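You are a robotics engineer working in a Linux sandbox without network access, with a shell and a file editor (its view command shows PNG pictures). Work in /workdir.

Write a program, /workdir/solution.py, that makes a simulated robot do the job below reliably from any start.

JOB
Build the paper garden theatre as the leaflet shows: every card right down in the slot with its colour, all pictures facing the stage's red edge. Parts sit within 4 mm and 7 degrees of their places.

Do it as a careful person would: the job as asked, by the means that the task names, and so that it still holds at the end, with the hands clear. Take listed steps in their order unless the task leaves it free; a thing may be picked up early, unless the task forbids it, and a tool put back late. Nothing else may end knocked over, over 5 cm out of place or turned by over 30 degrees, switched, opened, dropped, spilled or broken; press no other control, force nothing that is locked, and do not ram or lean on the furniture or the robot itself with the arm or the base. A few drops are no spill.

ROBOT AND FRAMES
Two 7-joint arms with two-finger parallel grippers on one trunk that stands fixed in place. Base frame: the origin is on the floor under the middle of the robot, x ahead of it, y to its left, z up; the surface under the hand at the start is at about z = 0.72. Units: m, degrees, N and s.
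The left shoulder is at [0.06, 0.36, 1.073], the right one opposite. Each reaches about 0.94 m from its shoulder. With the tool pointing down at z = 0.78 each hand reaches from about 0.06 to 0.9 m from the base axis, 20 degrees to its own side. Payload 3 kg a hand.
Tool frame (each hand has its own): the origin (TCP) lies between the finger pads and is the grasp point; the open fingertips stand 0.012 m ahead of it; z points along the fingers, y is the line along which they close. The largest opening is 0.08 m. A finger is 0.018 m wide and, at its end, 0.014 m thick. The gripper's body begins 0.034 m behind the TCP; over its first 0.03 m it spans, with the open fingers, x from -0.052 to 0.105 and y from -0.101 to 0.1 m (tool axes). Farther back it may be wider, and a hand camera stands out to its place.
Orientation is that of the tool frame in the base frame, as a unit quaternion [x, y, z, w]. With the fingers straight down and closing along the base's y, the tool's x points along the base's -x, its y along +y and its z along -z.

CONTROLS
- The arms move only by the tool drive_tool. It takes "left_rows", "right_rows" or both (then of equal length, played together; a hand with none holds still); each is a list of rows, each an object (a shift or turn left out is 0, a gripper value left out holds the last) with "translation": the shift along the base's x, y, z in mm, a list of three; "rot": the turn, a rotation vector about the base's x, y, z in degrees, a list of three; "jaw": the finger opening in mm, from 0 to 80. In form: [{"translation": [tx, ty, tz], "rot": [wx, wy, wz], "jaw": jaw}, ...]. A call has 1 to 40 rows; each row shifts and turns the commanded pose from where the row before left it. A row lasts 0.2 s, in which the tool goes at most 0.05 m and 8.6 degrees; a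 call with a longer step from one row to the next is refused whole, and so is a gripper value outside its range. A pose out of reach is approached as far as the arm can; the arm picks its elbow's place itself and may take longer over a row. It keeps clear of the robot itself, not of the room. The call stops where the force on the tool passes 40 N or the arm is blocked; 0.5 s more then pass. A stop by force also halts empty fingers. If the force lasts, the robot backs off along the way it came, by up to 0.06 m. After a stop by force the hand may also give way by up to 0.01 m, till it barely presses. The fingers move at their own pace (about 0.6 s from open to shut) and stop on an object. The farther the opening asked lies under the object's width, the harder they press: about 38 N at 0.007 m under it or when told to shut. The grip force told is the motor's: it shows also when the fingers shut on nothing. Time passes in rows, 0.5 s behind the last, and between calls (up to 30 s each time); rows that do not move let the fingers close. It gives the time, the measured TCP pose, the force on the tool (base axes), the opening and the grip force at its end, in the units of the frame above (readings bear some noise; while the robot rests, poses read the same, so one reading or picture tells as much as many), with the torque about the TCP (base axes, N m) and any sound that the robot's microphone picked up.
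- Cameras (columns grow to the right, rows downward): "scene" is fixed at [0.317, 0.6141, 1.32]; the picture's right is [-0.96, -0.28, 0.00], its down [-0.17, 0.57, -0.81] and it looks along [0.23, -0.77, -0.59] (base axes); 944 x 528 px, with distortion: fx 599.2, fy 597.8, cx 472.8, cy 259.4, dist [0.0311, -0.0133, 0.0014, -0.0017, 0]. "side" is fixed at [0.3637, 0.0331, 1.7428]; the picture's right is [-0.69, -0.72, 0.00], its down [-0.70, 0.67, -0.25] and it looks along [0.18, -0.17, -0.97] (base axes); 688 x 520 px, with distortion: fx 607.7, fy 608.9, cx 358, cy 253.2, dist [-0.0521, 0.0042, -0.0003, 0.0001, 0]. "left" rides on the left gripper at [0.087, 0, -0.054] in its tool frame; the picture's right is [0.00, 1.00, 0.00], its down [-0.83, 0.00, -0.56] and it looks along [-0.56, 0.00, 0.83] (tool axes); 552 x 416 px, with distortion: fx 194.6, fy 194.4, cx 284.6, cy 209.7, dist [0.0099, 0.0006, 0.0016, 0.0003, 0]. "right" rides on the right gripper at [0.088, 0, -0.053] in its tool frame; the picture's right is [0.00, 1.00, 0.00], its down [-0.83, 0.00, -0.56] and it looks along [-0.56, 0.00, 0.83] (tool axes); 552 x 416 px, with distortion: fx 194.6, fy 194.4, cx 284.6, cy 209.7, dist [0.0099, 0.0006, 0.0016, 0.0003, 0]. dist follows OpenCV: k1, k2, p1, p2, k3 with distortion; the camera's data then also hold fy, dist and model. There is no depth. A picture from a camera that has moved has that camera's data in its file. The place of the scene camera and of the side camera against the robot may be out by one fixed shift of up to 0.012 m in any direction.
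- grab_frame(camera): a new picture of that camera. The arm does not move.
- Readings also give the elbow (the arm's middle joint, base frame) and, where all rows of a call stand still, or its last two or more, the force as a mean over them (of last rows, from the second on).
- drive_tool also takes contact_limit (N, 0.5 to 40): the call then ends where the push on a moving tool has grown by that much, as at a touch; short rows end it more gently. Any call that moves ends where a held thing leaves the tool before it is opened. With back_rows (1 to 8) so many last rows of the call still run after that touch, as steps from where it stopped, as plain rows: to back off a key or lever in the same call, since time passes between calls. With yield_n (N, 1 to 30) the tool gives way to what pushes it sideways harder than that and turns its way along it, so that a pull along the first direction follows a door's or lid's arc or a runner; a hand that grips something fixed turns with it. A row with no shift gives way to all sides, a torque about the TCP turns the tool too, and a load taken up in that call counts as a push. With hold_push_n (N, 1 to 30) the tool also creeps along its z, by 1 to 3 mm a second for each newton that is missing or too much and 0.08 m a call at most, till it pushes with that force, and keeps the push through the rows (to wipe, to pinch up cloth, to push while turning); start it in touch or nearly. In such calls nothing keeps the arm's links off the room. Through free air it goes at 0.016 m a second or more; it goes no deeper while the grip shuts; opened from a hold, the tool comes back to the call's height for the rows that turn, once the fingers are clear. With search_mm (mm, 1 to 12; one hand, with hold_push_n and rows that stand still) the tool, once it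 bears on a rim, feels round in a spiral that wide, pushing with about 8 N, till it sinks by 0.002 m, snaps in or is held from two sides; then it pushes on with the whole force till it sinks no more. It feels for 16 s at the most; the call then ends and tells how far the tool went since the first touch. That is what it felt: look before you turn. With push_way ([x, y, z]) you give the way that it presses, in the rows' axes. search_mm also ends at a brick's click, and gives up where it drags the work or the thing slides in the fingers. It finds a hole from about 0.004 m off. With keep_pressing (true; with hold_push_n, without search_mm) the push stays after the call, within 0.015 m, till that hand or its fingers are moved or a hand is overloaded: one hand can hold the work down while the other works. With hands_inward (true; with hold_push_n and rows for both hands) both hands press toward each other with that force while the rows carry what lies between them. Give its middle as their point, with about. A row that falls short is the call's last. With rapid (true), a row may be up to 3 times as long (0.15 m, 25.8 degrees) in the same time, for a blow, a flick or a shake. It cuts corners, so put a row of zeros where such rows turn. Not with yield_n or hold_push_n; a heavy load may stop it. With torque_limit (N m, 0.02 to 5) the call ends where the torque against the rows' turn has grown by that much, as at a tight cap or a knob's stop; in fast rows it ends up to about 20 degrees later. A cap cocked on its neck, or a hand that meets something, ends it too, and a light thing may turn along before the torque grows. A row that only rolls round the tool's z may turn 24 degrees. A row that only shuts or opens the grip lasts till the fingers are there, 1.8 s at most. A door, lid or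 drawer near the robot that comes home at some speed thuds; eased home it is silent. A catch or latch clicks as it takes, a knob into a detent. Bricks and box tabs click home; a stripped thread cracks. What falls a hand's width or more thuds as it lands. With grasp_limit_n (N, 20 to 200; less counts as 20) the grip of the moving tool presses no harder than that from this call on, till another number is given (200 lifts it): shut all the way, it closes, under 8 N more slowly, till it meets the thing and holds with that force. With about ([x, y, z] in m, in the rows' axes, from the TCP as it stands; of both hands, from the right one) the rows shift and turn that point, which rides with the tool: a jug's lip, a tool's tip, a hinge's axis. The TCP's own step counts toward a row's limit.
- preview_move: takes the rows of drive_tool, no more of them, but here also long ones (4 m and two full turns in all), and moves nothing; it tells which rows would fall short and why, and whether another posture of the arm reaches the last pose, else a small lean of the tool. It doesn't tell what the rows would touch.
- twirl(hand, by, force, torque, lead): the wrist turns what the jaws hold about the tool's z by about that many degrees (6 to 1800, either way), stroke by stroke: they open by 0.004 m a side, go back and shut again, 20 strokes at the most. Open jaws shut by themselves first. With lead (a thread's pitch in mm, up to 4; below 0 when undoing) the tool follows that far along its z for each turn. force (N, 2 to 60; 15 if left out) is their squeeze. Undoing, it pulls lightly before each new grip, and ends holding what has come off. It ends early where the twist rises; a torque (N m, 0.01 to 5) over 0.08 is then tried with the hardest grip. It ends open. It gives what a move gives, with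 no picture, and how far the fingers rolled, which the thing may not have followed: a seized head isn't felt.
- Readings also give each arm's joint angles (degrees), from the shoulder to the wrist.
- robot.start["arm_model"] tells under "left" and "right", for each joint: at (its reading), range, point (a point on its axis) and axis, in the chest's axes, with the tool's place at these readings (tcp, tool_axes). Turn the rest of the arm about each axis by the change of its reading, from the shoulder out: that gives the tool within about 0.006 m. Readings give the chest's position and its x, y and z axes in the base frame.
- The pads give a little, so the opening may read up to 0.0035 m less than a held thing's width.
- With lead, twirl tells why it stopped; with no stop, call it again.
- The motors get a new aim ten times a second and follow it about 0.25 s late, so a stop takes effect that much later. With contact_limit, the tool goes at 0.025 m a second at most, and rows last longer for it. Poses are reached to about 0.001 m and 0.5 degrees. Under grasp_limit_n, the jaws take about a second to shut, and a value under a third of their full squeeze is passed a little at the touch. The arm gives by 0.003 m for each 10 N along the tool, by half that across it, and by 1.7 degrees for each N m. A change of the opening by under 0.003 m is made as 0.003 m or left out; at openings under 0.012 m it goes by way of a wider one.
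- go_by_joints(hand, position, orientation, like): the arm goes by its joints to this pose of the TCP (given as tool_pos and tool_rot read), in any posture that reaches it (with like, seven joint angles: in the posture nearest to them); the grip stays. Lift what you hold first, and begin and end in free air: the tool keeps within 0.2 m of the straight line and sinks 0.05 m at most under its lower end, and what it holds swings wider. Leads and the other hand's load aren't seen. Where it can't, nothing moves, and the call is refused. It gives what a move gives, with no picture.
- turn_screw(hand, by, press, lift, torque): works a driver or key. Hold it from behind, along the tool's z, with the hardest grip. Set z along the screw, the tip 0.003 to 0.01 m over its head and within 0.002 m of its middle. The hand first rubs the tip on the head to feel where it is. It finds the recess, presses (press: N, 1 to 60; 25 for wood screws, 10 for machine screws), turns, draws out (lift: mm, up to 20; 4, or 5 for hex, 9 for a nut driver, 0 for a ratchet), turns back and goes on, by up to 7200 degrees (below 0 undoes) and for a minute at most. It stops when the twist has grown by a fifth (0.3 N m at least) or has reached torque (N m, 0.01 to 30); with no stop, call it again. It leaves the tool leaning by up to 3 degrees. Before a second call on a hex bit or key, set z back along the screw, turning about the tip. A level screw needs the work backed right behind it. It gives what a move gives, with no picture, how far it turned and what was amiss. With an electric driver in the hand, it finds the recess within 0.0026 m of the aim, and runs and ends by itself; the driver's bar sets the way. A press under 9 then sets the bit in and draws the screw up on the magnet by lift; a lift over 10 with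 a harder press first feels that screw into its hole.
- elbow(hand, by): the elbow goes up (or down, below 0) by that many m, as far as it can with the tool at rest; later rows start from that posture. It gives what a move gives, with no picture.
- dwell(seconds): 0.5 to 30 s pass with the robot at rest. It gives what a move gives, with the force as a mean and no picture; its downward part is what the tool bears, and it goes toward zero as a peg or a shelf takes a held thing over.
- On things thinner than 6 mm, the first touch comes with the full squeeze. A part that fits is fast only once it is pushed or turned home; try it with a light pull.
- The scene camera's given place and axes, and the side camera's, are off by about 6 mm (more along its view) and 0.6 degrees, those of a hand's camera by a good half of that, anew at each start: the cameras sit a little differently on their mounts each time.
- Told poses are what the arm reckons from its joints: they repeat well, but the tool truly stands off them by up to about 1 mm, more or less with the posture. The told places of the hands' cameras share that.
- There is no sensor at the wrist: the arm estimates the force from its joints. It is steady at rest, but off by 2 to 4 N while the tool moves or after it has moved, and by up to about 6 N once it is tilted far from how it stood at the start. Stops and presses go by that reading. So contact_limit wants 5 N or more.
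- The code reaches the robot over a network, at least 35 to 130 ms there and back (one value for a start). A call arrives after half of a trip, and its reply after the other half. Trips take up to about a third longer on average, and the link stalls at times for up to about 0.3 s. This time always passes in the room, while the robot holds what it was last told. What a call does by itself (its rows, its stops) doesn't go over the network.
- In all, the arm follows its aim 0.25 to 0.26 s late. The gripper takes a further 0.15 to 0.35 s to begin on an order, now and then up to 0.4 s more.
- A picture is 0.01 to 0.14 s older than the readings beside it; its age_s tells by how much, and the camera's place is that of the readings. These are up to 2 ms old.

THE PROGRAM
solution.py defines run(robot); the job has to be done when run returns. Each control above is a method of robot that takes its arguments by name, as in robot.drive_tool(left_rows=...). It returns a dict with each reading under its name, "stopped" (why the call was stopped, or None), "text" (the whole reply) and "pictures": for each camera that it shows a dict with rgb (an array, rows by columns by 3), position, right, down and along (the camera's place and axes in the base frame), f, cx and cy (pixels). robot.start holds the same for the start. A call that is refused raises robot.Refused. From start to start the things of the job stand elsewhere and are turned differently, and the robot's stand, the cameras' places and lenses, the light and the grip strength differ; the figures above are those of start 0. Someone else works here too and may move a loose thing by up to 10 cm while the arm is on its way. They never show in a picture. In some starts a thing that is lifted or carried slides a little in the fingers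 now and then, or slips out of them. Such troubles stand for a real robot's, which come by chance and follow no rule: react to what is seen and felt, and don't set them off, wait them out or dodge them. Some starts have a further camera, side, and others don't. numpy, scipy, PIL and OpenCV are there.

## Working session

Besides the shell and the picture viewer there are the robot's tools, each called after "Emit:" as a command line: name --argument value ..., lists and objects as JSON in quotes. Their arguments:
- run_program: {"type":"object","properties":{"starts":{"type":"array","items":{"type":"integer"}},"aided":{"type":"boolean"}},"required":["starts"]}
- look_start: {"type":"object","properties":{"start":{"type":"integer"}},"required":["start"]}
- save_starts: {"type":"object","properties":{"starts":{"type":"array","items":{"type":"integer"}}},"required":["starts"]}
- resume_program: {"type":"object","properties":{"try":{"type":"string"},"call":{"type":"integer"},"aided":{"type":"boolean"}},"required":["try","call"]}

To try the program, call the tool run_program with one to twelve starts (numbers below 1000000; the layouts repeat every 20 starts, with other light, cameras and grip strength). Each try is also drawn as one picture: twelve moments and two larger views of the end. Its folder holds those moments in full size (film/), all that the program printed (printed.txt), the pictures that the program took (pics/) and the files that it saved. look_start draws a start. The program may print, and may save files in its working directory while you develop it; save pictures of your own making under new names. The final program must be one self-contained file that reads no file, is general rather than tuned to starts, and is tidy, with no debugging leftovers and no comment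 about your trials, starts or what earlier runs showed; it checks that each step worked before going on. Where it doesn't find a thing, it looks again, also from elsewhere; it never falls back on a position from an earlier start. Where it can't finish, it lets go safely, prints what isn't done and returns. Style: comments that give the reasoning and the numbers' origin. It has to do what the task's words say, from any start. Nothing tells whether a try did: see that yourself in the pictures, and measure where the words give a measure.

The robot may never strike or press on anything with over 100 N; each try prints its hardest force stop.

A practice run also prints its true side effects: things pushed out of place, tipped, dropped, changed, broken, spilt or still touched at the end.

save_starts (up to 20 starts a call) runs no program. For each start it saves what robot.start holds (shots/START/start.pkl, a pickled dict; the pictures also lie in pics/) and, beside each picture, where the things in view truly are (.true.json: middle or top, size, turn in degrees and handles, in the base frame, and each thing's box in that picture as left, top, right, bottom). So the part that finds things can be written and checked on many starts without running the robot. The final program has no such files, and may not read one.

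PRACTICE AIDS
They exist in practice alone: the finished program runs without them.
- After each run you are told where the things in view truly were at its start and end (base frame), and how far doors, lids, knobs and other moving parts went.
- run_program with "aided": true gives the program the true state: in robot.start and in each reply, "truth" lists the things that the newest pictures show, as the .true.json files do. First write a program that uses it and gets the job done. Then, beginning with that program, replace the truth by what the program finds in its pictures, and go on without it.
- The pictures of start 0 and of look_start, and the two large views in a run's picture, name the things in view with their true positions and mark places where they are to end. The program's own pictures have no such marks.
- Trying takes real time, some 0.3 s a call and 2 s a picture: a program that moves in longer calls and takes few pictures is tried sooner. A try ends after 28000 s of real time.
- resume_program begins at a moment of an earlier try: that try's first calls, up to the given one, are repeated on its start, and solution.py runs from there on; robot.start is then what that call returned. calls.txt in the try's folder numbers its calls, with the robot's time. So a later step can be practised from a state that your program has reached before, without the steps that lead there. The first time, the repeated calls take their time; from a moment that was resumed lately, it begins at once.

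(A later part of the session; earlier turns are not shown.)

View /workdir/v/a.png

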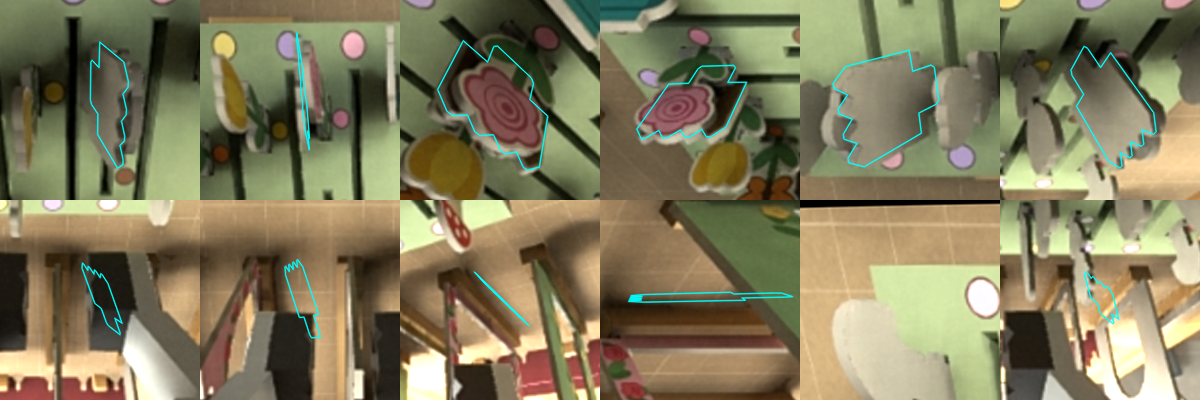

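```bash
cd /workdir; ls; wc -l src/*; cat dev/mk.sh; cat src/a_geom.py src/b_kit.py
```

```text
__pycache__
dev
pics
runs
shots
solution.py
src
start0
v
    86 src/a_geom.py
   306 src/b_kit.py
   311 src/c_vision.py
   173 src/d_room.py
   118 src/e_grips.py
   198 src/f_hand.py
   459 src/g_crew.py
   155 src/h_route.py
   354 src/i_job.py
  2160 total
#!/bin/bash
# mk.sh [extra dev files]: builds solution.py
cd /workdir; cat src/[0a-z]_*.py "$@" > solution.py; python3 -m py_compile solution.py; wc -l solution.py
import contextlib
import copy
import itertools
from collections import namedtuple

import cv2
import numpy as np
from scipy.optimize import least_squares, linear_sum_assignment
from scipy.spatial.transform import Rotation

# ---------------------------------------------------------------------------
# Poses
# ---------------------------------------------------------------------------


def pose(position=(0, 0, 0), axes=None):
    """A 4 x 4 pose, or a stack of them from stacks of positions and axes."""
    axes = np.eye(3) if axes is None else np.asarray(axes)
    out = np.zeros(np.broadcast_shapes(np.shape(position)[:-1], axes.shape[:-2]) + (4, 4))
    out[..., :3, :3], out[..., :3, 3], out[..., 3, 3] = axes, position, 1
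    return out


def shift(x=0.0, y=0.0, z=0.0):
    return pose(np.stack(np.broadcast_arrays(x, y, z), -1))


def turn(x=0.0, y=0.0, z=0.0):
    """A turn by a rotation vector in degrees."""
    vectors = np.stack(np.broadcast_arrays(x, y, z), -1)
    axes = Rotation.from_rotvec(vectors.reshape(-1, 3), degrees=True).as_matrix()
    return pose(axes=axes.reshape(vectors.shape + (3,)))


def inverse(a):
    axes = np.swapaxes(a[..., :3, :3], -1, -2)
    return pose(-(axes @ a[..., :3, 3:])[..., 0], axes)


def place(a, points):
    """A point or a list of points as a pose, or each of a stack of poses, places them."""
    origin = a[..., :3, 3] if np.ndim(points) == 1 else a[..., None, :3, 3]
    return np.asarray(points, float) @ np.swapaxes(a[..., :3, :3], -1, -2) + origin


def step(six):
    """Three shifts and three turns as a pose."""
    six = np.moveaxis(six, -1, 0)
    return shift(*six[:3]) @ turn(*six[3:])


def six_of(a):
    turned = Rotation.from_matrix(a[..., :3, :3]).as_rotvec(degrees=True)
    return np.concatenate([a[..., :3, 3], turned], -1)


def norm(v):
    return np.linalg.norm(v, axis=-1)


def dot(a, b):
    return (a * b).sum(-1)


def unit(v):
    return v / np.maximum(norm(v), 1e-9)[..., None]


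def arccos(c):
    return np.degrees(np.arccos(np.clip(c, -1, 1)))


def wrapped(degrees):
    return (degrees + 180) % 360 - 180


def angle_between(a, b):
    return arccos(((a[..., :3, :3] * b[..., :3, :3]).sum((-1, -2)) - 1) / 2)


def distance_between(a, b):
    return norm(a[..., :3, 3] - b[..., :3, 3])


def grid(*ranges):
    return np.stack(np.meshgrid(*ranges, indexing="ij"), -1).reshape(-1, len(ranges))


# ---------------------------------------------------------------------------
# The kit. Sizes and colours are the printed kit's own, measured on its cards.
# A card's frame: x to the right as its picture is seen, y up from its foot,
# z out of the picture. The stage's frame: origin on its top in the middle of
# the third long slot, x away from the red edge, z up.
# ---------------------------------------------------------------------------

CARD = 3.0            # thickness of every card
TAB = 13.0            # the tab that goes into a slot
STAGE_HEIGHT = 17.0   # the stage's top over the board
BOARD = 6.0           # the board's top over the table
RASTER = 4            # cells per mm of a drawn shape

CREAM, WOOD, LAWN = (235, 226, 204), (177, 146, 109), (175, 190, 144)
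LEAF, BARK = (88, 140, 78), (116, 80, 58)


def oval(x, y, a, b=None, angle=0.0, start=0.0, end=360.0):
    t = np.radians(np.linspace(start, end, 33))
    points = np.c_[a * np.cos(t), (b or a) * np.sin(t), 0 * t]
    return place(turn(z=angle), points)[:, :2] + (x, y)


def box(x0, x1, y0, y1):
    return np.array([(x0, y0), (x1, y0), (x1, y1), (x0, y1)], float)


def mirrored(half):
    half = np.array(half, float)
    return np.vstack([half, half[::-1] * (-1, 1)])


def petals(y, count, first, ring, a, b):
    angles = first + np.arange(count) * 360 / count
    return [oval(ring * np.cos(np.radians(t)), y + ring * np.sin(np.radians(t)), a, b, t)
            for t in angles]


def notch(x, y, depth, mouth):
    """A 3.6 mm cut with a chamfered mouth; depth above 0 cuts upward."""
    way, lip = np.sign(depth), mouth / 2 - 1.8
    return mirrored([(mouth / 2, -way), (mouth / 2, 0), (1.8, way * lip), (1.8, depth)]) + (x, y)


def along_edge(ring, spacing):
    """Evenly spaced points on a closed line, and its direction at each."""
    ring = np.vstack([ring, ring[:1]])
    run = np.r_[0, np.cumsum(np.linalg.norm(np.diff(ring, axis=0), axis=1))]
    count = max(int(run[-1] / spacing), 4)
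    at = (np.arange(count) + 0.5) * run[-1] / count
    sides = np.minimum(np.searchsorted(run, at), len(ring) - 1)
    points = np.c_[np.interp(at, run, ring[:, 0]), np.interp(at, run, ring[:, 1])]
    return points, unit(ring[sides] - ring[sides - 1])


def at_level(points, z=0.0):
    return np.c_[points, np.full(len(points), z)]


def chroma(rgb):
    """Colour without brightness: red against green, yellow against blue."""
    r, g, b = np.moveaxis(np.log(np.asarray(rgb, np.float32) + 12), -1, 0)
    return np.stack([r - g, (r + g) / 2 - b], -1)


class Shape:
    """A flat shape of some thickness, with a picture on its +z face."""

    def __init__(self, plain, cuts=(), paint=(), border=0.0, lines=(), colour=CREAM,
                 back=CREAM, faces=(-CARD / 2, CARD / 2)):
        self.faces, self.back = faces, chroma(back)
        self.corner = np.vstack(list(plain) + [s for _, art in paint for s in art]).min(0) - 12
        size = self.cell(np.vstack(list(plain) + [s for _, art in paint for s in art]).max(0) + 12)
        solid = np.zeros(size[::-1].astype(int), np.uint8)
        picture = np.full(solid.shape + (3,), colour, np.uint8)
        for ink, art in paint:
            self.fill(picture, art, ink)
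            self.fill(solid, art, 1)
        # A small card is cut out round its figure, leaving a border, above the tab.
        self.lines = list(lines) + (self.rings_of(solid) if border else [])
        solid = np.uint8(cv2.distanceTransform(1 - solid, cv2.DIST_L2, 5) < border * RASTER)
        solid[:int(self.cell((0, TAB))[1] + 0.5)] = 0
        self.fill(solid, plain, 1)
        cv2.drawContours(solid, cv2.findContours(solid, cv2.RETR_EXTERNAL, 1)[0], -1, 1, -1)
        self.fill(solid, cuts, 0)
        self.rings = self.rings_of(solid)
        self.distance = (cv2.distanceTransform(1 - solid, cv2.DIST_L2, 5)
                         - cv2.distanceTransform(solid, cv2.DIST_L2, 5)) / RASTER
        self.low, self.high = np.vstack(self.rings).min(0), np.vstack(self.rings).max(0)
        self.middle = np.r_[(self.low + self.high) / 2, np.mean(faces)]
        self.span = np.linalg.norm(self.high - self.low)
        self.radius = np.hypot(self.span, faces[1] - faces[0]) / 2
        self.edges = {"coarse": self.edge_points(self.span / 16),
                      "fine": self.edge_points(min(self.span / 45, 3.0))}
        colours_at = lambda points: chroma(picture[tuple(self.cell(points).astype(int).T[::-1])])
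        self.spots = self.inner_points(np.sqrt(solid.sum() / 45) / RASTER, 1.0)
        self.colours = colours_at(self.spots)
        dense = self.inner_points(self.span / 40, 1.0)
        self.painted = at_level(dense[norm(colours_at(dense) - self.back) > 0.25])
        # Points on the rims, for clearances.
        rim = np.vstack([along_edge(ring, 4.0)[0] for ring in self.rings])
        levels = np.linspace(*faces, 2 + int((faces[1] - faces[0]) / 10))
        self.skin = np.vstack([at_level(rim, z) for z in levels])
        self.wires = ([at_level(ring, z) for ring in self.rings for z in faces]
                      + [at_level(line, faces[1]) for line in lines])

    def cell(self, points):
        return (np.asarray(points) - self.corner) * RASTER

    def fill(self, image, polygons, value):
        for polygon in polygons:
            cv2.fillPoly(image, [np.round(16 * (self.cell(polygon) - 0.5)).astype(np.int32)],
                         value, shift=4)

    def rings_of(self, image):
        return [(cv2.approxPolyDP(ring, 1.0, True)[:, 0] + 0.5) / RASTER + self.corner
                for ring in cv2.findContours(image, cv2.RETR_LIST, 1)[0] if len(ring) > 10 * RASTER]

    def outside(self, points):
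        """Distance of points from the outline, in its plane; below 0 inside."""
        cells = self.cell(points[..., :2])
        near = np.clip(cells, 0, np.array(self.distance.shape[::-1]) - 1)
        return (self.distance[near[..., 1].astype(int), near[..., 0].astype(int)]
                + np.linalg.norm(cells - near, axis=-1) / RASTER)

    def gap(self, points):
        """Distance of points from the solid."""
        return np.maximum(self.outside(points), np.maximum(self.faces[0] - points[..., 2],
                                                           points[..., 2] - self.faces[1]))

    def inner_points(self, spacing, margin):
        points = grid(*(np.arange(a + spacing / 2, b, spacing) for a, b in zip(self.low, self.high)))
        return points[self.outside(points) < -margin]

    def edge_points(self, spacing):
        """Points and directions of the cut edge and of printed lines, which of them are
        printed, and the way that a card's cut wall faces there."""
        walks = [along_edge(ring, spacing) for ring in self.rings + self.lines]
        points, ways = (np.vstack(a) for a in zip(*walks))
        printed = np.concatenate([np.full(len(w[0]), i >= len(self.rings)) for i, w in enumerate(walks)])
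        walls = np.c_[ways[:, 1], -ways[:, 0]]
        walls *= np.sign(self.outside(points + walls) - self.outside(points - walls))[:, None]
        # The foot of a thick plate is blurred by its shadow.
        return points, ways, printed, walls * ~printed[:, None] * (np.ptp(self.faces) <= CARD)


def figure(*paint):
    foot = mirrored([(6.8, 0), (8, 2), (8, TAB), (10, TAB), (10, TAB + 3)])
    return Shape([foot], paint=paint, border=1.5)


def flower(*head):
    stalk = [box(-1.9, 1.9, 12, 40), oval(-6.1, 24.6, 9.3, 4, -56), oval(6.1, 26.2, 9.9, 4, 56)]
    return figure((LEAF, stalk), *head)


def wide_card(colour, window=None, paint=()):
    outline = mirrored([(58.5, 0), (60, 2.5), (60, TAB), (72, TAB), (72, 113)])
    cuts = [notch(x, 113, -8, 7) for x in (-56, 56)]
    if window:
        half, top = window
        cuts.append(np.vstack([[(-half, 20), (half, 20)], oval(0, 62, half, top - 62, end=180)]))
    return Shape([outline], cuts, paint, colour=colour)


def comb():
    cuts = [notch(x, 0, 11, 12) for x in range(-60, 61, 30)] + [notch(x, 32, -8, 7) for x in (-69, 69)]
    return Shape([box(-76, 76, 0, 32)], cuts, colour=(125, 62, 62), back=(125, 62, 62))


class Block:
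    """A plain box that is only kept clear of and not looked for."""

    def __init__(self, x0, x1, y0, y1, z0, z1):
        self.low, self.high, self.faces = np.array([x0, y0]), np.array([x1, y1]), (z0, z1)
        first, last = np.array([x0, y0, z0]), np.array([x1, y1, z1])
        self.middle, self.half = (first + last) / 2, (last - first) / 2
        self.radius = norm(self.half)
        self.skin = np.vstack([grid(*(np.linspace(a, b, min(2 + int((b - a) / 8), 20) if i == edge else 2)
                                      for i, (a, b) in enumerate(zip(first, last))))
                               for edge in range(3)])
        self.wires = [at_level(box(x0, x1, y0, y1), z) for z in (z0, (z0 + z1) / 2, z1)] + [
            at_level(box(x0, x1, z0, z1), y)[:, [0, 2, 1]] for y in (y0, y1)]

    def outside(self, points):
        return (np.abs(points[..., :2] - self.middle[:2]) - self.half[:2]).max(-1)

    def gap(self, points):
        beyond = np.abs(points - self.middle) - self.half
        return norm(np.maximum(beyond, 0)) + np.minimum(beyond.max(-1), 0)


# A card that stands on the stage's top with its picture toward the red edge.
UPRIGHT = pose(axes=[[0, 0, -1], [-1, 0, 0], [0, 1, 0]])


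class Thing:
    """A shape and where it is."""

    def __init__(self, name, shape, where=None):
        self.name, self.shape, self.pose = name, shape, where


# A place for a part in the stage's frame, and how far the part sinks into it.
Slot = namedtuple("Slot", "pose entry")


class Part(Thing):
    """A card of the kit. Its pose is None while it isn't known."""

    def __init__(self, name, kind, shape, seat):
        super().__init__(name, shape)
        self.kind, self.seat = kind, seat
        self.holder = None   # the slot that it came from
        self.last = None     # where it was known to be before


def kit_parts():
    """The parts in the leaflet's order; each slot is the one with the part's colour."""
    cards = [
        ("bird", 45, -17, figure(
            (BARK, [box(-3.9, 3.9, TAB, 32)]),
            ((66, 108, 175), [oval(0, 39, 9.9, 7.9, 15), oval(6.9, 48, 5.3),
                              [(-15, 49), (-15, 41.7), (-9.4, 37), (-8.7, 42.4)]]),
            ((228, 158, 60), [[(10.6, 50), (14.7, 48.4), (10.6, 46.5)]]))),
        ("tree", 45, 16, figure(
            ((176, 98, 62), [mirrored([(6, TAB), (7.9, 24)])]),
            (BARK, [box(-1.8, 1.8, 24, 38)]),
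            ((58, 112, 58), [oval(0, 49.1, 12.8)]))),
        ("butterfly", 15, -26, flower(
            ((214, 116, 42), [oval(s * 8.4, 52.8, 8, 5.7, s * 45) for s in (-1, 1)]
             + [oval(s * 6.2, 42, 5.2, 4.2, -s * 45) for s in (-1, 1)]),
            ((62, 46, 38), [oval(0, 47.3, 1.7, 8.8)]))),
        ("lupin", 15, 27, flower(
            ((128, 88, 160), [mirrored([(8, 32), (10.2, 36), (4.6, 60.5), (3, 62)])]))),
        ("tulip", -15, -36, flower(
            ((218, 176, 50), [oval(s * 5.1, 49.4, 5.5, 10.8, -s * 12) for s in (-1, 0, 1)]))),
        ("daisy", -15, 36, flower(
            ((240, 238, 232), petals(48.2, 10, 0, 7.5, 5.5, 2.9)),
            ((218, 170, 45), [oval(0, 48.2, 3.9)]))),
        ("watering can", -78, -50, figure(
            ((62, 150, 150), [box(-9, 7, TAB, 40), oval(-9, 28.2, 6.1, 6.7), oval(13, 37.2, 2.2),
                              [(7, 19.5), (15, 36.3), (11, 38), (7, 28)]]))),
        ("toadstool", -78, 45, figure(
            ((218, 200, 156), [box(-6, 6, TAB, 32)]),
            ((175, 68, 60), [oval(0, 31.2, 15, end=180)]))),
        ("rose", -45, -41, flower(
            ((212, 126, 148), petals(47.2, 5, 90, 6.7, 5.8, 5.8) + [oval(0, 47.2, 5)]))),
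        ("gate", -45, 0, figure(
            ((140, 94, 58), [mirrored([(3.3, TAB), (3.3, 40), (0, 44.6)]) + (x, 0)
                             for x in (-11.4, -3.8, 3.8, 11.4)]))),
        ("backdrop", 60, 0, wide_card((165, 198, 222), paint=[
            ((140, 180, 105), [box(-72, 72, 0, 54)])])),
        ("green arch", 30, 0, wide_card((140, 185, 120), (37, 87))),
        ("yellow arch", 0, 0, wide_card((232, 208, 110), (44, 91))),
        ("purple arch", -30, 0, wide_card((180, 152, 205), (52, 94))),
        ("pink arch", -60, 0, wide_card((235, 160, 175), (59, 98))),
    ]
    parts = [Part(name, "figure" if shape.span < 100 else "wide", shape, Slot(shift(x, y, -TAB) @ UPRIGHT, TAB))
             for name, x, y, shape in cards]
    # The wide cards stand 100 mm over the stage. A comb's 11 mm notches go into
    # their 8 mm ones, and the sign's 8 mm notches into the combs' 8 mm ones.
    for name, y in (("right comb", -56), ("left comb", 56)):
        parts.append(Part(name, "comb", comb(), Slot(shift(0, y, 80.5) @ turn(z=90) @ UPRIGHT, 19.5)))
    sign = Shape([box(-69, 69, 0, 22), oval(0, 22, 50, 18, end=180)],
                 [notch(x, 0, 8, 7) for x in (-56, 56)],
                 [((215, 110, 125), [oval(x, 13, 7) for x in (-39, 39)] + [oval(0, 29, 5)])],
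                 lines=[oval(x, 13, 7) for x in (-39, 39)])
    return parts + [Part("sign", "sign", sign, Slot(shift(-69, 0, 96.5) @ UPRIGHT, 16.0))]


def stage_shape(parts):
    """The stage with its coloured dots, which lie symmetric and so measure best."""
    dots, slots = [], []
    for part in parts:
        x, y = part.seat.pose[:2, 3]
        if part.kind == "figure":
            dots.append(oval(x - 8, y, 4.2))
            slots.append(box(x - 2, x + 2, y - 9, y + 9))
        elif part.kind == "wide":
            dots += [oval(x, -71, 5.3), oval(x, 71, 5.3)]
            slots.append(box(x - 2, x + 2, -61, 61))
    shape = Shape([box(-95, 75, -80, 80)], lines=dots, colour=LAWN, faces=(-STAGE_HEIGHT, 0))
    shape.wires += map(at_level, slots)
    return shape


# The gripper, in its tool frame, from the robot's description; a finger thickens
# from 14 mm at its pad toward its root. Profiles are drawn in the tool's y and z.
PROFILE = pose(axes=[[0, 0, 1], [1, 0, 0], [0, 1, 0]])
SIDES = turn(z=[0, 180])
FINGERTIP = 12.0
FINGER = Shape([[(0, FINGERTIP), (14, FINGERTIP), (14, -4), (24, -20), (29, -34), (0, -34)]],
               faces=(-9.5, 9.5))
PALM = Block(-101, 101, -100, -34, -33, 33)
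BRACKETS = Block(-32, 32, -95, -34, -52, 105)
WRIST = Block(-60, 60, -270, -100, -60, 60)
PAD = np.array([(x, 0, z) for x in (-7, -3.5, 0, 3.5, 7) for z in (-3, 0, 3, 6, 9)], float)


def gripper(tool, jaw):
    """The solids of a gripper; its camera sits inside the last one."""
    fingers = [Thing("finger", FINGER, tool @ side @ shift(y=jaw / 2) @ PROFILE) for side in SIDES]
    return fingers + [Thing("hand", shape, tool @ PROFILE) for shape in (PALM, WRIST, BRACKETS)]
```

```bash
cd /workdir; cat src/c_vision.py src/d_room.py
```

```text
# ---------------------------------------------------------------------------
# Seeing: known shapes are matched to the edges and colours of pictures
# ---------------------------------------------------------------------------

ZOOM = 2     # pictures are straightened at twice their size, for sub-pixel edges
COARSE = 4   # what hides what is kept for every fourth of those pixels


class Layer:
    """Two values for each pixel, packed into small integers since many views are kept."""

    def __init__(self, values, limit, kind=np.uint8, shrink=1):
        self.zero, self.shrink = np.iinfo(kind).max // 2, shrink
        self.scale = np.float32(limit / self.zero)
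        values = cv2.resize(values, None, fx=1 / shrink, fy=1 / shrink, interpolation=cv2.INTER_AREA)
        self.packed = (np.clip(values, -limit, limit) / self.scale + (self.zero + 0.5)).astype(kind)

    def unpack(self, packed):
        return (packed.astype(np.float32) - self.zero) * self.scale

    def at(self, pixels):
        return self.unpack(cv2.remap(self.packed, (pixels + 0.5) / self.shrink - 0.5, None,
                                     cv2.INTER_LINEAR, borderMode=cv2.BORDER_REPLICATE))


class View:
    """One picture from a hand's camera."""

    def __init__(self, picture, tool):
        self.tool, self.fixed = tool, []   # fixed: the hands, as they stood in the way
        axes = np.stack([picture[k] for k in ("right", "down", "along")], 1)
        # The camera's told axes are finer than the tool's, but its told place has
        # an error that doesn't turn with the hand: hang it on the tool's place.
        self.anchor = pose(tool[:3, 3], Rotation.from_matrix(axes).as_matrix())
        self.told_mount = shift(*place(inverse(self.anchor), 1000 * np.array(picture["position"])))
        self.pose = self.anchor @ self.told_mount
        self.white = np.zeros(2, np.float32)
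        f, cx, cy = (picture[k] for k in ("f", "cx", "cy"))
        self.f, self.centre = ZOOM * f, np.float32([ZOOM * cx, ZOOM * cy])
        self.size = ZOOM * np.array(picture["rgb"].shape[1::-1])
        lens = np.array([[f, 0, cx], [0, picture.get("fy", f), cy], [0, 0, 1]])
        ideal = np.array([[self.f, 0, ZOOM * cx], [0, self.f, ZOOM * cy], [0, 0, 1]])
        maps = cv2.initUndistortRectifyMap(lens, np.array(picture.get("dist", np.zeros(5)), float),
                                           None, ideal, self.size.tolist(), cv2.CV_32FC1)
        rgb = cv2.remap(np.ascontiguousarray(picture["rgb"]), *maps, cv2.INTER_CUBIC,
                        borderMode=cv2.BORDER_REPLICATE)
        smooth = cv2.GaussianBlur(rgb.astype(np.float32), (0, 0), 1.0)
        colours = chroma(smooth)
        self.chroma = Layer(colours, 1.8, shrink=ZOOM)
        # Gradients of logarithms are the same in sun and shade; colour counts for
        # more than brightness, since shadows have little of it.
        layers = np.dstack([np.log(smooth + 12).mean(-1), 1.5 * colours])
        gx, gy = (cv2.Sobel(layers, -1, *way, scale=ZOOM / 8) for way in ((1, 0), (0, 1)))
        xx, xy, yy = (gx * gx).sum(-1), (gx * gy).sum(-1), (gy * gy).sum(-1)
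        strength = np.dstack([xx - yy, 2 * xy])
        self.strength = Layer(strength, 1.5, np.uint16)
        # Edge direction as a doubled angle, of length 1 for any clear edge; 0.045
        # per pixel is about three times the cameras' grain.
        self.ways = {0: Layer(strength / (xx + yy + 0.045 ** 2)[..., None], 1.0)}
        self.depth = None

    def edge_ways(self, blur):
        if blur not in self.ways:
            ways = cv2.GaussianBlur(self.ways[0].unpack(self.ways[0].packed), (0, 0), blur)
            self.ways[blur] = Layer(ways * np.float32(np.hypot(1, blur / 3)), 1.8, shrink=ZOOM if blur > 1 else 1)
        return self.ways[blur]

    def without(self, things, blank):
        """The same view without the edges of these things and without all of a blank one,
        so that what is new stands out."""
        kept = cv2.resize(np.uint8(copy.copy(self).cover([blank]).depth > 9999), self.size.tolist())
        for thing in things:
            for wire in thing.shape.wires:
                points = place(inverse(self.pose) @ thing.pose, wire)
                if points[:, 2].min() > 25:
                    cv2.polylines(kept, [np.int32(points[:, :2] / points[:, 2:] * self.f + self.centre)],
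                                  True, 0, 3 * ZOOM)
        view = copy.copy(self)
        view.ways = {0: Layer(self.ways[0].unpack(self.ways[0].packed) * kept[..., None], 1.0)}
        return view

    def cover(self, things):
        """Note how far each ray gets before one of these things stops it."""
        pixels = grid(*(np.arange(COARSE / 2, n, COARSE) for n in self.size[::-1]))[:, ::-1]
        rays = np.c_[(pixels - self.centre) / self.f, np.ones(len(pixels))].astype(np.float32)
        lengths = np.linalg.norm(rays, axis=1)
        depth = np.full(len(rays), 1e4, np.float32)
        for thing in things:
            shape, own = thing.shape, inverse(thing.pose) @ self.pose
            eye, middle = own[:3, 3], place(inverse(own), shape.middle)
            tangent = np.sqrt(max(middle @ middle - shape.radius ** 2, 0))
            near = np.flatnonzero((rays @ middle > tangent * lengths) | (tangent == 0))
            ways = rays[near] @ own[:3, :3].T + 1e-9
            ends = np.stack([(np.r_[corner, z] - eye) / ways
                             for corner, z in zip((shape.low, shape.high), shape.faces)])
            first, last = np.maximum(ends.min(0).max(1), 1), ends.max(0).min(1)
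            near, ways, first, last = (a[first < last] for a in (near, ways, first, last))
            for share in (0.02, 0.35, 0.65, 0.98):
                at = first + share * (last - first)
                hit = shape.outside(eye + ways * at[:, None]) < 0.5
                depth[near[hit]] = np.minimum(depth[near[hit]], at[hit])
        depth = depth.reshape(self.size[1] // COARSE, -1)
        self.depth = np.pad(cv2.erode(depth, np.ones((2, 2), np.uint8))[2:-2, 2:-2], 2)
        return self

    def project(self, points):
        """Pixels of points in the camera's frame, and which of them nothing hides."""
        pixels = (points[..., :2] * (self.f / np.maximum(points[..., 2:], 1)) + self.centre)
        pixels = np.clip(pixels, -9, 9999).astype(np.float32)
        limit = cv2.remap(self.depth, pixels / COARSE - 0.5, None, cv2.INTER_NEAREST)
        return pixels, (points[..., 2] < limit + 4) & (points[..., 2] > 25)


def likeness(seen, colour):
    """1 for the same colour, 0 for another. Strong colours fade most in glare."""
    spread = 0.17 + 0.22 * np.linalg.norm(colour, axis=-1)
    return np.exp(-((seen - colour) ** 2).sum(-1) / (2 * spread ** 2))


def rate(shape, poses, views, blur=0):
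    """For each pose: how well edges agree, how well colours do, and the share that shows.

    Edges give 0 for chance and near 1 for a clean outline. Colours count against
    the grounds: the stage's green, and the wood of board, holders and table.
    """
    points, ways, printed, walls = shape.edges["coarse" if blur else "fine"]
    points, ways, walls, spots = (np.float32(a.T) for a in (points, ways, walls, shape.spots))
    sums = np.zeros((6, len(poses)), np.float32)
    for view, start in itertools.product(views, range(0, len(poses), 2000)):
        own = np.float32(inverse(view.pose) @ poses[start:start + 2000])
        middle = own[:, :3, :3] @ np.float32(shape.middle) + own[:, :3, 3]
        inside = np.flatnonzero(np.abs(middle[:, :2]).max(1) < 1.5 * middle[:, 2])
        if not len(inside):
            continue
        own, rows = own[inside], start + inside
        front = (own[:, :3, 2] * middle[inside]).sum(1) < 0
        face = own[:, :3, 3] + own[:, :3, 2] * np.float32(np.where(front, *shape.faces[::-1]))[:, None]
        # Behind a wall that is turned to the camera, the far face's rim is the outline.
        eye = -(face[:, None] @ own[:, :3, :2])[:, 0]
        behind = (eye @ walls > (points * walls).sum(0)) * np.float32(np.where(front, -CARD, CARD))[:, None]
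        at = (own[:, :3, :2] @ points + face[..., None] + own[:, :3, 2:3] * behind[:, None]).transpose(0, 2, 1)
        way = own[:, :3, :2] @ ways
        pixels, shows = view.project(at)
        far = np.maximum(at[..., 2], 25)
        dx, dy = ((way[:, i] - at[..., i] / far * way[:, 2]) / far for i in (0, 1))
        length = np.sqrt(dx * dx + dy * dy) + 1e-9
        seen = view.edge_ways(blur).at(pixels)
        agree = (seen[..., 0] * (dy * dy - dx * dx) - 2 * seen[..., 1] * dx * dy) / length ** 2
        # Near and square views count most, as they show the most pixels of the shape.
        # Seen edge on, any shape is a line, and any line fits it.
        square = np.abs((own[:, :3, 2] * unit(middle[inside])).sum(1))
        weight = (np.minimum(100 * length, 0.9) ** 2 * (front[:, None] | ~printed)
                  * np.minimum(0.1 + 3 * square, 1)[:, None])
        sums[0, rows] += (agree * weight * shows).sum(1)
        sums[1, rows] += (weight * shows).sum(1)
        sums[2, rows] += weight.sum(1)
        pixels, shows = view.project((own[:, :3, :2] @ spots + face[..., None]).transpose(0, 2, 1))
        seen = view.chroma.at(pixels) - view.white
        wanted = np.where(front[:, None, None], shape.colours, shape.back)
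        agree = likeness(seen, wanted) - np.maximum(*(likeness(seen, ground) * (1 - likeness(wanted, ground))
                                                      for ground in chroma([WOOD, LAWN])))
        area = square / (middle[inside] ** 2).sum(1)
        sums[3, rows] += (agree * shows).mean(1) * area * 1e4
        sums[4, rows] += shows.mean(1) * area * 1e4
        sums[5, rows] += area * 1e4
    # A pose can't win by hiding most of itself, or by lying where views are poor.
    edges = sums[0] / (np.maximum(sums[1], 0.4 * sums[2]) + 0.05 * len(printed))
    colours = sums[3] / (np.maximum(sums[4], 0.4 * sums[5]) + 0.03)
    return edges, colours, sums[1] / (sums[2] + 1e-6)


def merit(shape, poses, views, blur=0):
    edges, colours, _ = rate(shape, poses, views, blur)
    return edges + 0.5 * colours


def face_vote(shape, where, views):
    """Toward 0.5 if a card's faces are as this pose has them, toward -0.5 if it is the other
    way round. Where the front is painted the back is plain, within 0.12 in any light."""
    votes, weights = 0.0, 1e-9
    for view in views if len(shape.painted) else ():
        own = inverse(view.pose) @ where
        pixels, shows = view.project(place(own, shape.painted)[None])
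        plain = norm(view.chroma.at(pixels) - view.white - shape.back) < 0.12
        middle = place(own, shape.middle)
        area = dot(own[:3, 2], middle) / norm(middle) ** 3   # above 0 from behind
        votes += ((plain - 0.5) * shows).mean() * area
        weights += max(shows.mean(), 0.3) * abs(area)
    return votes / weights


def jiggled(shape, poses, sixes):
    """Poses shifted and turned about the shape's middle, in its own axes."""
    return poses @ pose(shape.middle) @ step(sixes) @ pose(-shape.middle)


def upended(shape, poses):
    """The same places the other way up, where an outline often fits nearly as well."""
    return jiggled(shape, poses, np.array([0, 0, 0, 0, 0, 180]))


def climb(shape, poses, views, spread, blurs=(5, 5, 3, 3, 2, 2, 1, 0, 0), tries=80):
    """Improve several poses at once by ever smaller random steps; best first."""
    dice = np.random.default_rng(0)
    poses = np.array(poses)
    for i, blur in enumerate(blurs):
        sixes = dice.normal(size=(len(poses), tries, 6)) * spread * 0.15 ** (i / len(blurs))
        sixes[:, 0] = 0
        tried = jiggled(shape, poses[:, None], sixes)
        merits = merit(shape, tried.reshape(-1, 4, 4), views, blur).reshape(-1, tries)
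        poses, merits = tried[np.arange(len(poses)), merits.argmax(1)], merits.max(1)
    order = np.argsort(-merits)
    return poses[order], merits[order]


def best_apart(shape, poses, merits, count, apart):
    """The best poses, leaving out those that lie within 'apart' mm of a better one."""
    order = np.argsort(-merits)[:200 * count]
    marks = np.array([np.r_[shape.low, 0, 1], np.r_[shape.high, 0, 1], np.r_[shape.middle, 1]])
    spots = poses[order][:, :3] @ marks.T
    free, kept = np.ones(len(order), bool), []
    while free.any() and len(kept) < count:
        kept.append(np.argmax(free))
        free &= np.linalg.norm(spots - spots[kept[-1]], axis=1).max(1) > apart
    return poses[order[kept]]


def shortlist(shape, batches, views, blur, count, apart):
    """The best poses out of more than are good to keep at once."""
    kept, merits = [], []
    for poses in batches:
        rated = merit(shape, poses, views, blur)
        best = np.argsort(-rated)[:10 * count]
        kept.append(poses[best])
        merits.append(rated[best])
    return best_apart(shape, np.concatenate(kept), np.concatenate(merits), count, apart)


def edge_offsets(shape, where, view, reach):
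    """How many pixels beside the shape's edges the picture has them, with weights and
    with the change of these offsets for each of the six ways that the shape can move."""
    points, ways, printed, walls = shape.edges["fine"]
    own = inverse(view.pose) @ where
    eye = inverse(own)[:3, 3]
    near, far = shape.faces[::-1] if eye[2] > shape.middle[2] else shape.faces
    # The near face shows its whole rim, the far face what lies behind a wall in view.
    behind, ahead = dot(eye[:2] - points, walls) > 0, ~printed | (near > far)
    points = np.vstack([np.c_[points[pick], np.full(pick.sum(), z)]
                        for pick, z in ((ahead, near), (behind, far))])
    at, way = place(own, points), np.vstack([ways[ahead], ways[behind]]) @ own[:3, :2].T
    pixels, shows = (a[0] for a in view.project(at[None]))
    flat = at[:, :2] / np.maximum(at[:, 2:], 25)
    along = way[:, :2] - flat * way[:, 2:]
    normal = unit(np.c_[along[:, 1], -along[:, 0]])
    steps = np.linspace(-reach, reach, 17)
    seen = view.strength.at(np.float32(pixels[:, None] + normal[:, None] * steps[:, None]))
    nx, ny = normal[:, :1], normal[:, 1:]
    energy = np.maximum(seen[..., 0] * (nx * nx - ny * ny) + 2 * seen[..., 1] * nx * ny, 0)
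    pull = energy ** 1.5 * np.exp(-(1.3 * steps / reach) ** 2) + 1e-12
    weights = shows * energy.max(1) / (energy.max(1) + 0.03 ** 2)
    weights *= np.minimum(np.linalg.norm(along, axis=1), 1)
    slope = np.c_[normal, -(normal * flat).sum(1)] * view.f / np.maximum(at[:, 2:], 25) @ own[:3, :3]
    return (pull @ steps / pull.sum(1), weights,
            np.c_[slope, np.radians(np.cross(points, slope))])


def fit(shape, guess, views, sigma, reaches=(6, 5, 4, 3, 3)):
    """Least squares on the edges, held to the guess by sigma (mm and degrees, own axes).
    Returns the pose and its covariance."""
    where, prior = guess, np.diag(1 / np.square(np.array(sigma, float)))
    for reach in reaches:
        offsets, weights, slopes = (np.concatenate(a) for a in zip(
            *[edge_offsets(shape, where, view, reach) for view in views]))
        strayed, change = six_of(inverse(guess) @ where), np.zeros(6)
        for scale in (0.4, 0.2, 0.2, 0.2):
            robust = weights / (1 + ((offsets - slopes @ change) / (scale * reach)) ** 2)
            known = slopes.T @ (slopes * robust[:, None]) + prior
            change = np.linalg.solve(known, slopes.T @ (robust * offsets) - prior @ strayed)
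        where = where @ step(change)
    return where, np.linalg.inv(known)


def hand_eye(shape, stage, views, mount):
    """The camera's place on its hand, and the stage's pose, from views of the stage.

    Half turns of the hand tell a shifted camera from a shifted stage, and leans tell
    its height. Told poses scatter by about 0.3 mm and 0.05 degrees between postures.
    """
    guess, values = (mount, stage), np.zeros(12)
    for reaches in ((20, 16, 12, 10, 8, 6, 5, 4, 3), (8, 6, 5, 4, 3, 3)):
        sights = []
        for view in views:
            view.pose = view.anchor @ mount
            where, spread = fit(shape, stage, [view], (8, 8, 8, 1, 1, 1), reaches)
            lever = np.eye(6)
            lever[:3, 3:] = np.radians(np.cross(np.eye(3), place(inverse(stage), view.tool[:3, 3])))
            spread += lever @ np.diag(np.repeat([0.3, 0.05], 3) ** 2) @ lever.T
            sights.append((view.anchor, inverse(view.pose) @ where,
                           np.linalg.cholesky(np.linalg.inv(spread)).T))

        def misfit(values):
            camera, back = guess[0] @ step(values[:6]), inverse(guess[1] @ step(values[6:]))
            errors = [weight @ six_of(back @ anchor @ camera @ seen) for anchor, seen, weight in sights]
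            # Mounts are off by some 4 mm and 0.4 degrees; the table is level.
            return np.r_[np.ravel(errors), values / (4, 4, 4, 0.4, 0.4, 0.4, 50, 50, 3, 0.15, 0.15, 50)]

        values = least_squares(misfit, values, loss="soft_l1").x
        mount, stage = guess[0] @ step(values[:6]), guess[1] @ step(values[6:])
    return mount, stage


# ---------------------------------------------------------------------------
# What stands where, and how much room there is
# ---------------------------------------------------------------------------

BOARD_X, BOARD_Y = (-200, 128), (-388, 400)   # the board under the kit, in the stage's frame
HOLDER = 10.0                                 # height of the holders and of the stage's cleats
TALLEST = 113.0 - STAGE_HEIGHT                # a wide card on the board, over the stage's top


def gaps(movers, things, enough=25.0):
    """For each pose of the movers, their least distance from the things, up to 'enough'."""
    least = np.full(len(movers[0].pose), enough)
    for mover, thing in itertools.product(movers, things):
        middles = place(inverse(thing.pose), place(mover.pose, mover.shape.middle))
        if np.all(thing.shape.gap(middles) > mover.shape.radius + enough):
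            continue
        there = inverse(thing.pose) @ mover.pose
        pairs = (mover.shape, there, thing.shape), (thing.shape, inverse(there), mover.shape)
        near = np.flatnonzero(np.max([b.gap(place(at, a.middle)) - a.radius for a, at, b in pairs], 0) < least)
        for first, (a, at, b) in itertools.product(range(0, len(near), 300), pairs):
            some = near[first:first + 300]
            least[some] = np.minimum(least[some], b.gap(place(at[some], a.skin)).min(1))
    return least


def open_lines(eyes, points, things):
    """For each eye, which of the points no thing hides from it."""
    clear = np.ones((len(eyes), len(points)), bool)
    for thing in things:
        shape, back = thing.shape, inverse(thing.pose)
        starts = place(back, points)
        ways = place(back, eyes)[:, None] - starts + 1e-9
        ends = np.stack([(np.r_[corner, z] - starts) / ways
                         for corner, z in zip((shape.low, shape.high), shape.faces)])
        first, last = np.maximum(ends.min(0).max(-1), 0), np.minimum(ends.max(0).min(-1), 1)
        clear &= (first >= last) | (shape.outside(starts + ways * (first + last)[..., None] / 2) > 0)
    return clear


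class Relief:
    """How high things reach round a place, in cells of 2 mm."""

    def __init__(self, things, centre):
        self.corner, self.heights = centre[:2] - 400, np.zeros((400, 400), np.float32)
        outlines = [place(thing.pose, thing.shape.skin) for thing in things]
        for points in sorted(outlines, key=lambda points: points[:, 2].max()):
            cv2.fillConvexPoly(self.heights, cv2.convexHull(self.cells(points)), float(points[:, 2].max()))

    def cells(self, points):
        return np.int32((points[..., :2] - self.corner) / 2)

    def under(self, points):
        columns, rows = np.moveaxis(self.cells(points), -1, 0)
        return self.heights[rows, columns]


class Room:
    """The stage, the parts and the furniture. The kit goes where the stage goes, since
    holders and cleats are on one loose board."""

    def __init__(self):
        self.parts = kit_parts()
        self.stage = Thing("stage", stage_shape(self.parts))
        floor, top, (x0, x1), (y0, y1) = -STAGE_HEIGHT, -STAGE_HEIGHT - BOARD, BOARD_X, BOARD_Y
        self.fittings = [Thing("cleats", Block(-103, 83, -88, 88, floor, floor + HOLDER), np.eye(4))]
        self.board = Thing("board", Block(x0, x1, y0, y1, top, floor), np.eye(4))
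        self.table = Thing("table", Block(x0 - 25, x1 + 300, y0 - 300, y1 + 300, top - 40, top), np.eye(4))
        # The leaflet leans back by 35 degrees behind the board. Nothing is looked at far
        # beyond the board's ends, so the hands keep within bounds there.
        self.leaflet = Thing("leaflet", Block(0, 60, y0, y1, 0, 300), shift(x1 + 10, 0, top) @ turn(y=35))
        bounds = [Thing("bound", Block(-600, 600, y, y + 100, -100, 700), np.eye(4)) for y in (y0 - 400, y1 + 450)]
        self.furniture = [self.board, self.table, self.leaflet] + bounds

    def set_stage(self, where):
        if self.stage.pose is None:
            change, moved = where, self.fittings + self.furniture
        else:
            change, moved = where @ inverse(self.stage.pose), self.fittings + [self.board] + self.parts
        for thing in moved:
            if thing.pose is not None:
                thing.pose = change @ thing.pose
        self.stage.pose = where

    def add_holder(self, part):
        """A holder is 16 mm thick and ends 6 mm beyond the card's foot; a comb has two posts."""
        half = part.shape.skin[part.shape.skin[:, 1] < HOLDER, 0].max() + 6
        spans = [(-51, -39, 0, 13), (39, 51, 0, 13)] if part.kind == "comb" else [(-half, half, 0, HOLDER)]
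        self.fittings += [Thing("holder", Block(*span, -8, 8), part.pose) for span in spans]
        # The holders stand square to the stage.
        own = inverse(self.stage.pose) @ part.pose
        part.holder = Slot(pose([*own[:2, 3], -STAGE_HEIGHT], own[:3, :3].round()), HOLDER)

    def of_kind(self, *kinds):
        return [part for part in self.parts if part.kind in kinds]

    def kit(self, *but):
        return [thing for thing in self.parts + self.fittings + [self.stage]
                if thing.pose is not None and thing not in but]

    def pose_of(self, slot):
        return self.stage.pose @ slot.pose

    def misplacement(self, part, slot):
        """How far a part's middle is from its place, how far above it, and its turn.
        A comb has no picture and is the same either way round."""
        there = self.pose_of(slot)
        off = place(part.pose, part.shape.middle) - place(there, part.shape.middle)
        ways = turn(y=[0, 180 if part.kind == "comb" else 0])
        return norm(off), off[2], angle_between(part.pose @ ways, there).min()

    def sits_in(self, part, slot):
        """The job allows 4 mm and 7 degrees. A wide card that is right down may lean in the
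        play of its slot, which takes up to 3.4 mm of that until the combs set it upright."""
        return part.pose is not None and np.all(np.less(self.misplacement(part, slot), (3.9, 2, 6)))

    def is_home(self, part):
        return self.sits_in(part, part.seat)

    def ground(self):
        """All that a card may lie on, other cards aside."""
        return self.fittings + [self.stage, self.board, self.table]

    def fallen_poses(self, part, spots, dice):
        """A random pose of a fallen part over each spot, let down onto what is there."""
        count, (x, y) = len(spots), (self.pose_of(part.seat) if part.last is None else part.last)[:2, 2]
        facing = np.degrees(np.arctan2(x, -y))
        any_way, between = lambda: dice.uniform(0, 360, count), lambda a, b: dice.uniform(a, b, count)
        # Its yaw, slope and roll: lying, leaning, on an edge, or toppled over its foot. In
        # the last two cases it most likely still faces as it did.
        kinds = [(any_way(), 180 * dice.integers(2, size=count), any_way()),
                 (any_way(), between(-30, 30) + 180 * dice.integers(2, size=count), any_way()),
                 (any_way(), between(30, 150), any_way()),
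                 (dice.normal(facing, 8, count), np.full(count, 90), any_way()),
                 (dice.normal(facing, 15, count), dice.normal(90, 45, count), dice.normal(0, 12, count))]
        yaw, slope, roll = np.array(kinds)[dice.choice(5, count, p=(0.22, 0.15, 0.18, 0.2, 0.25)), :, np.arange(count)].T
        poses = shift(*spots.T) @ turn(z=yaw) @ turn(x=slope) @ turn(z=roll) @ pose(-part.shape.middle)
        points = place(poses, at_level(np.vstack([part.shape.edges["coarse"][0], part.shape.spots[::3]])))
        # It rests on top of other cards, or on the ground and perhaps against them.
        rises = [(Relief(things, spots.mean(0)).under(points) - points[..., 2]).max(1) + CARD / 2
                 for things in (self.kit(part) + self.ground(), self.ground())]
        return shift(z=np.where(dice.random(count) < 0.6, *rises)) @ poses

    def spot_fallen(self, part, centre, views):
        """Poses near a place that explain what is new in the views, best first, with merits."""
        shape, dice, count = part.shape, np.random.default_rng(1), 10000
        poses, merits = np.zeros((0, 4, 4)), np.zeros(0)
        # A wrong turn at the right place still fits in part, so later draws go there.
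        for draw in range(24):
            if draw < 6 or draw % 3 == 0:
                spots = dice.normal(centre[:2], 55, (count, 2))
            else:
                spots = dice.normal(place(poses, shape.middle)[dice.integers(300, size=count), :2], shape.span / 8)
            drawn = self.fallen_poses(part, spots[norm(spots - centre[:2]) < 140], dice)
            # A figure is too small to come to rest on the tops of the wide cards.
            if part.kind == "figure":
                drawn = drawn[place(drawn, shape.middle)[:, 2] < self.stage.pose[2, 3] + 65]
            poses, merits = np.r_[poses, drawn], np.r_[merits, merit(shape, drawn, views, 5)]
            best = np.argsort(-merits)[:3000]
            poses, merits = poses[best], merits[best]
        spread, apart = np.array([4, 4, 4, 8, 8, 8]), shape.span / 12
        poses, merits = climb(shape, best_apart(shape, poses, merits, 400, apart), views, spread, (5, 4, 3), 30)
        # It may also have dropped straight into a slot.
        slots = np.array([self.pose_of(slot) for other in self.of_kind(part.kind)
                          for slot in (other.seat, other.holder)
                          if slot and not any(self.sits_in(tenant, slot) for tenant in self.of_kind(part.kind))])
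        poses = np.r_[best_apart(shape, poses, merits, 40, apart), upended(shape, poses[:5]),
                      best_apart(shape, slots, merit(shape, slots, views, 3), 3, apart)]
        poses, merits = climb(shape, poses, views, 0.7 * spread, (4, 3, 3, 2, 2, 1, 1, 0))
        # Only a slot lets it sink into anything.
        sunk = gaps([Thing("hope", shape, poses)], self.kit(part) + self.furniture) < -3
        return poses, merits - 0.15 * (sunk & (distance_between(poses[:, None], slots).min(1) > 4))
```

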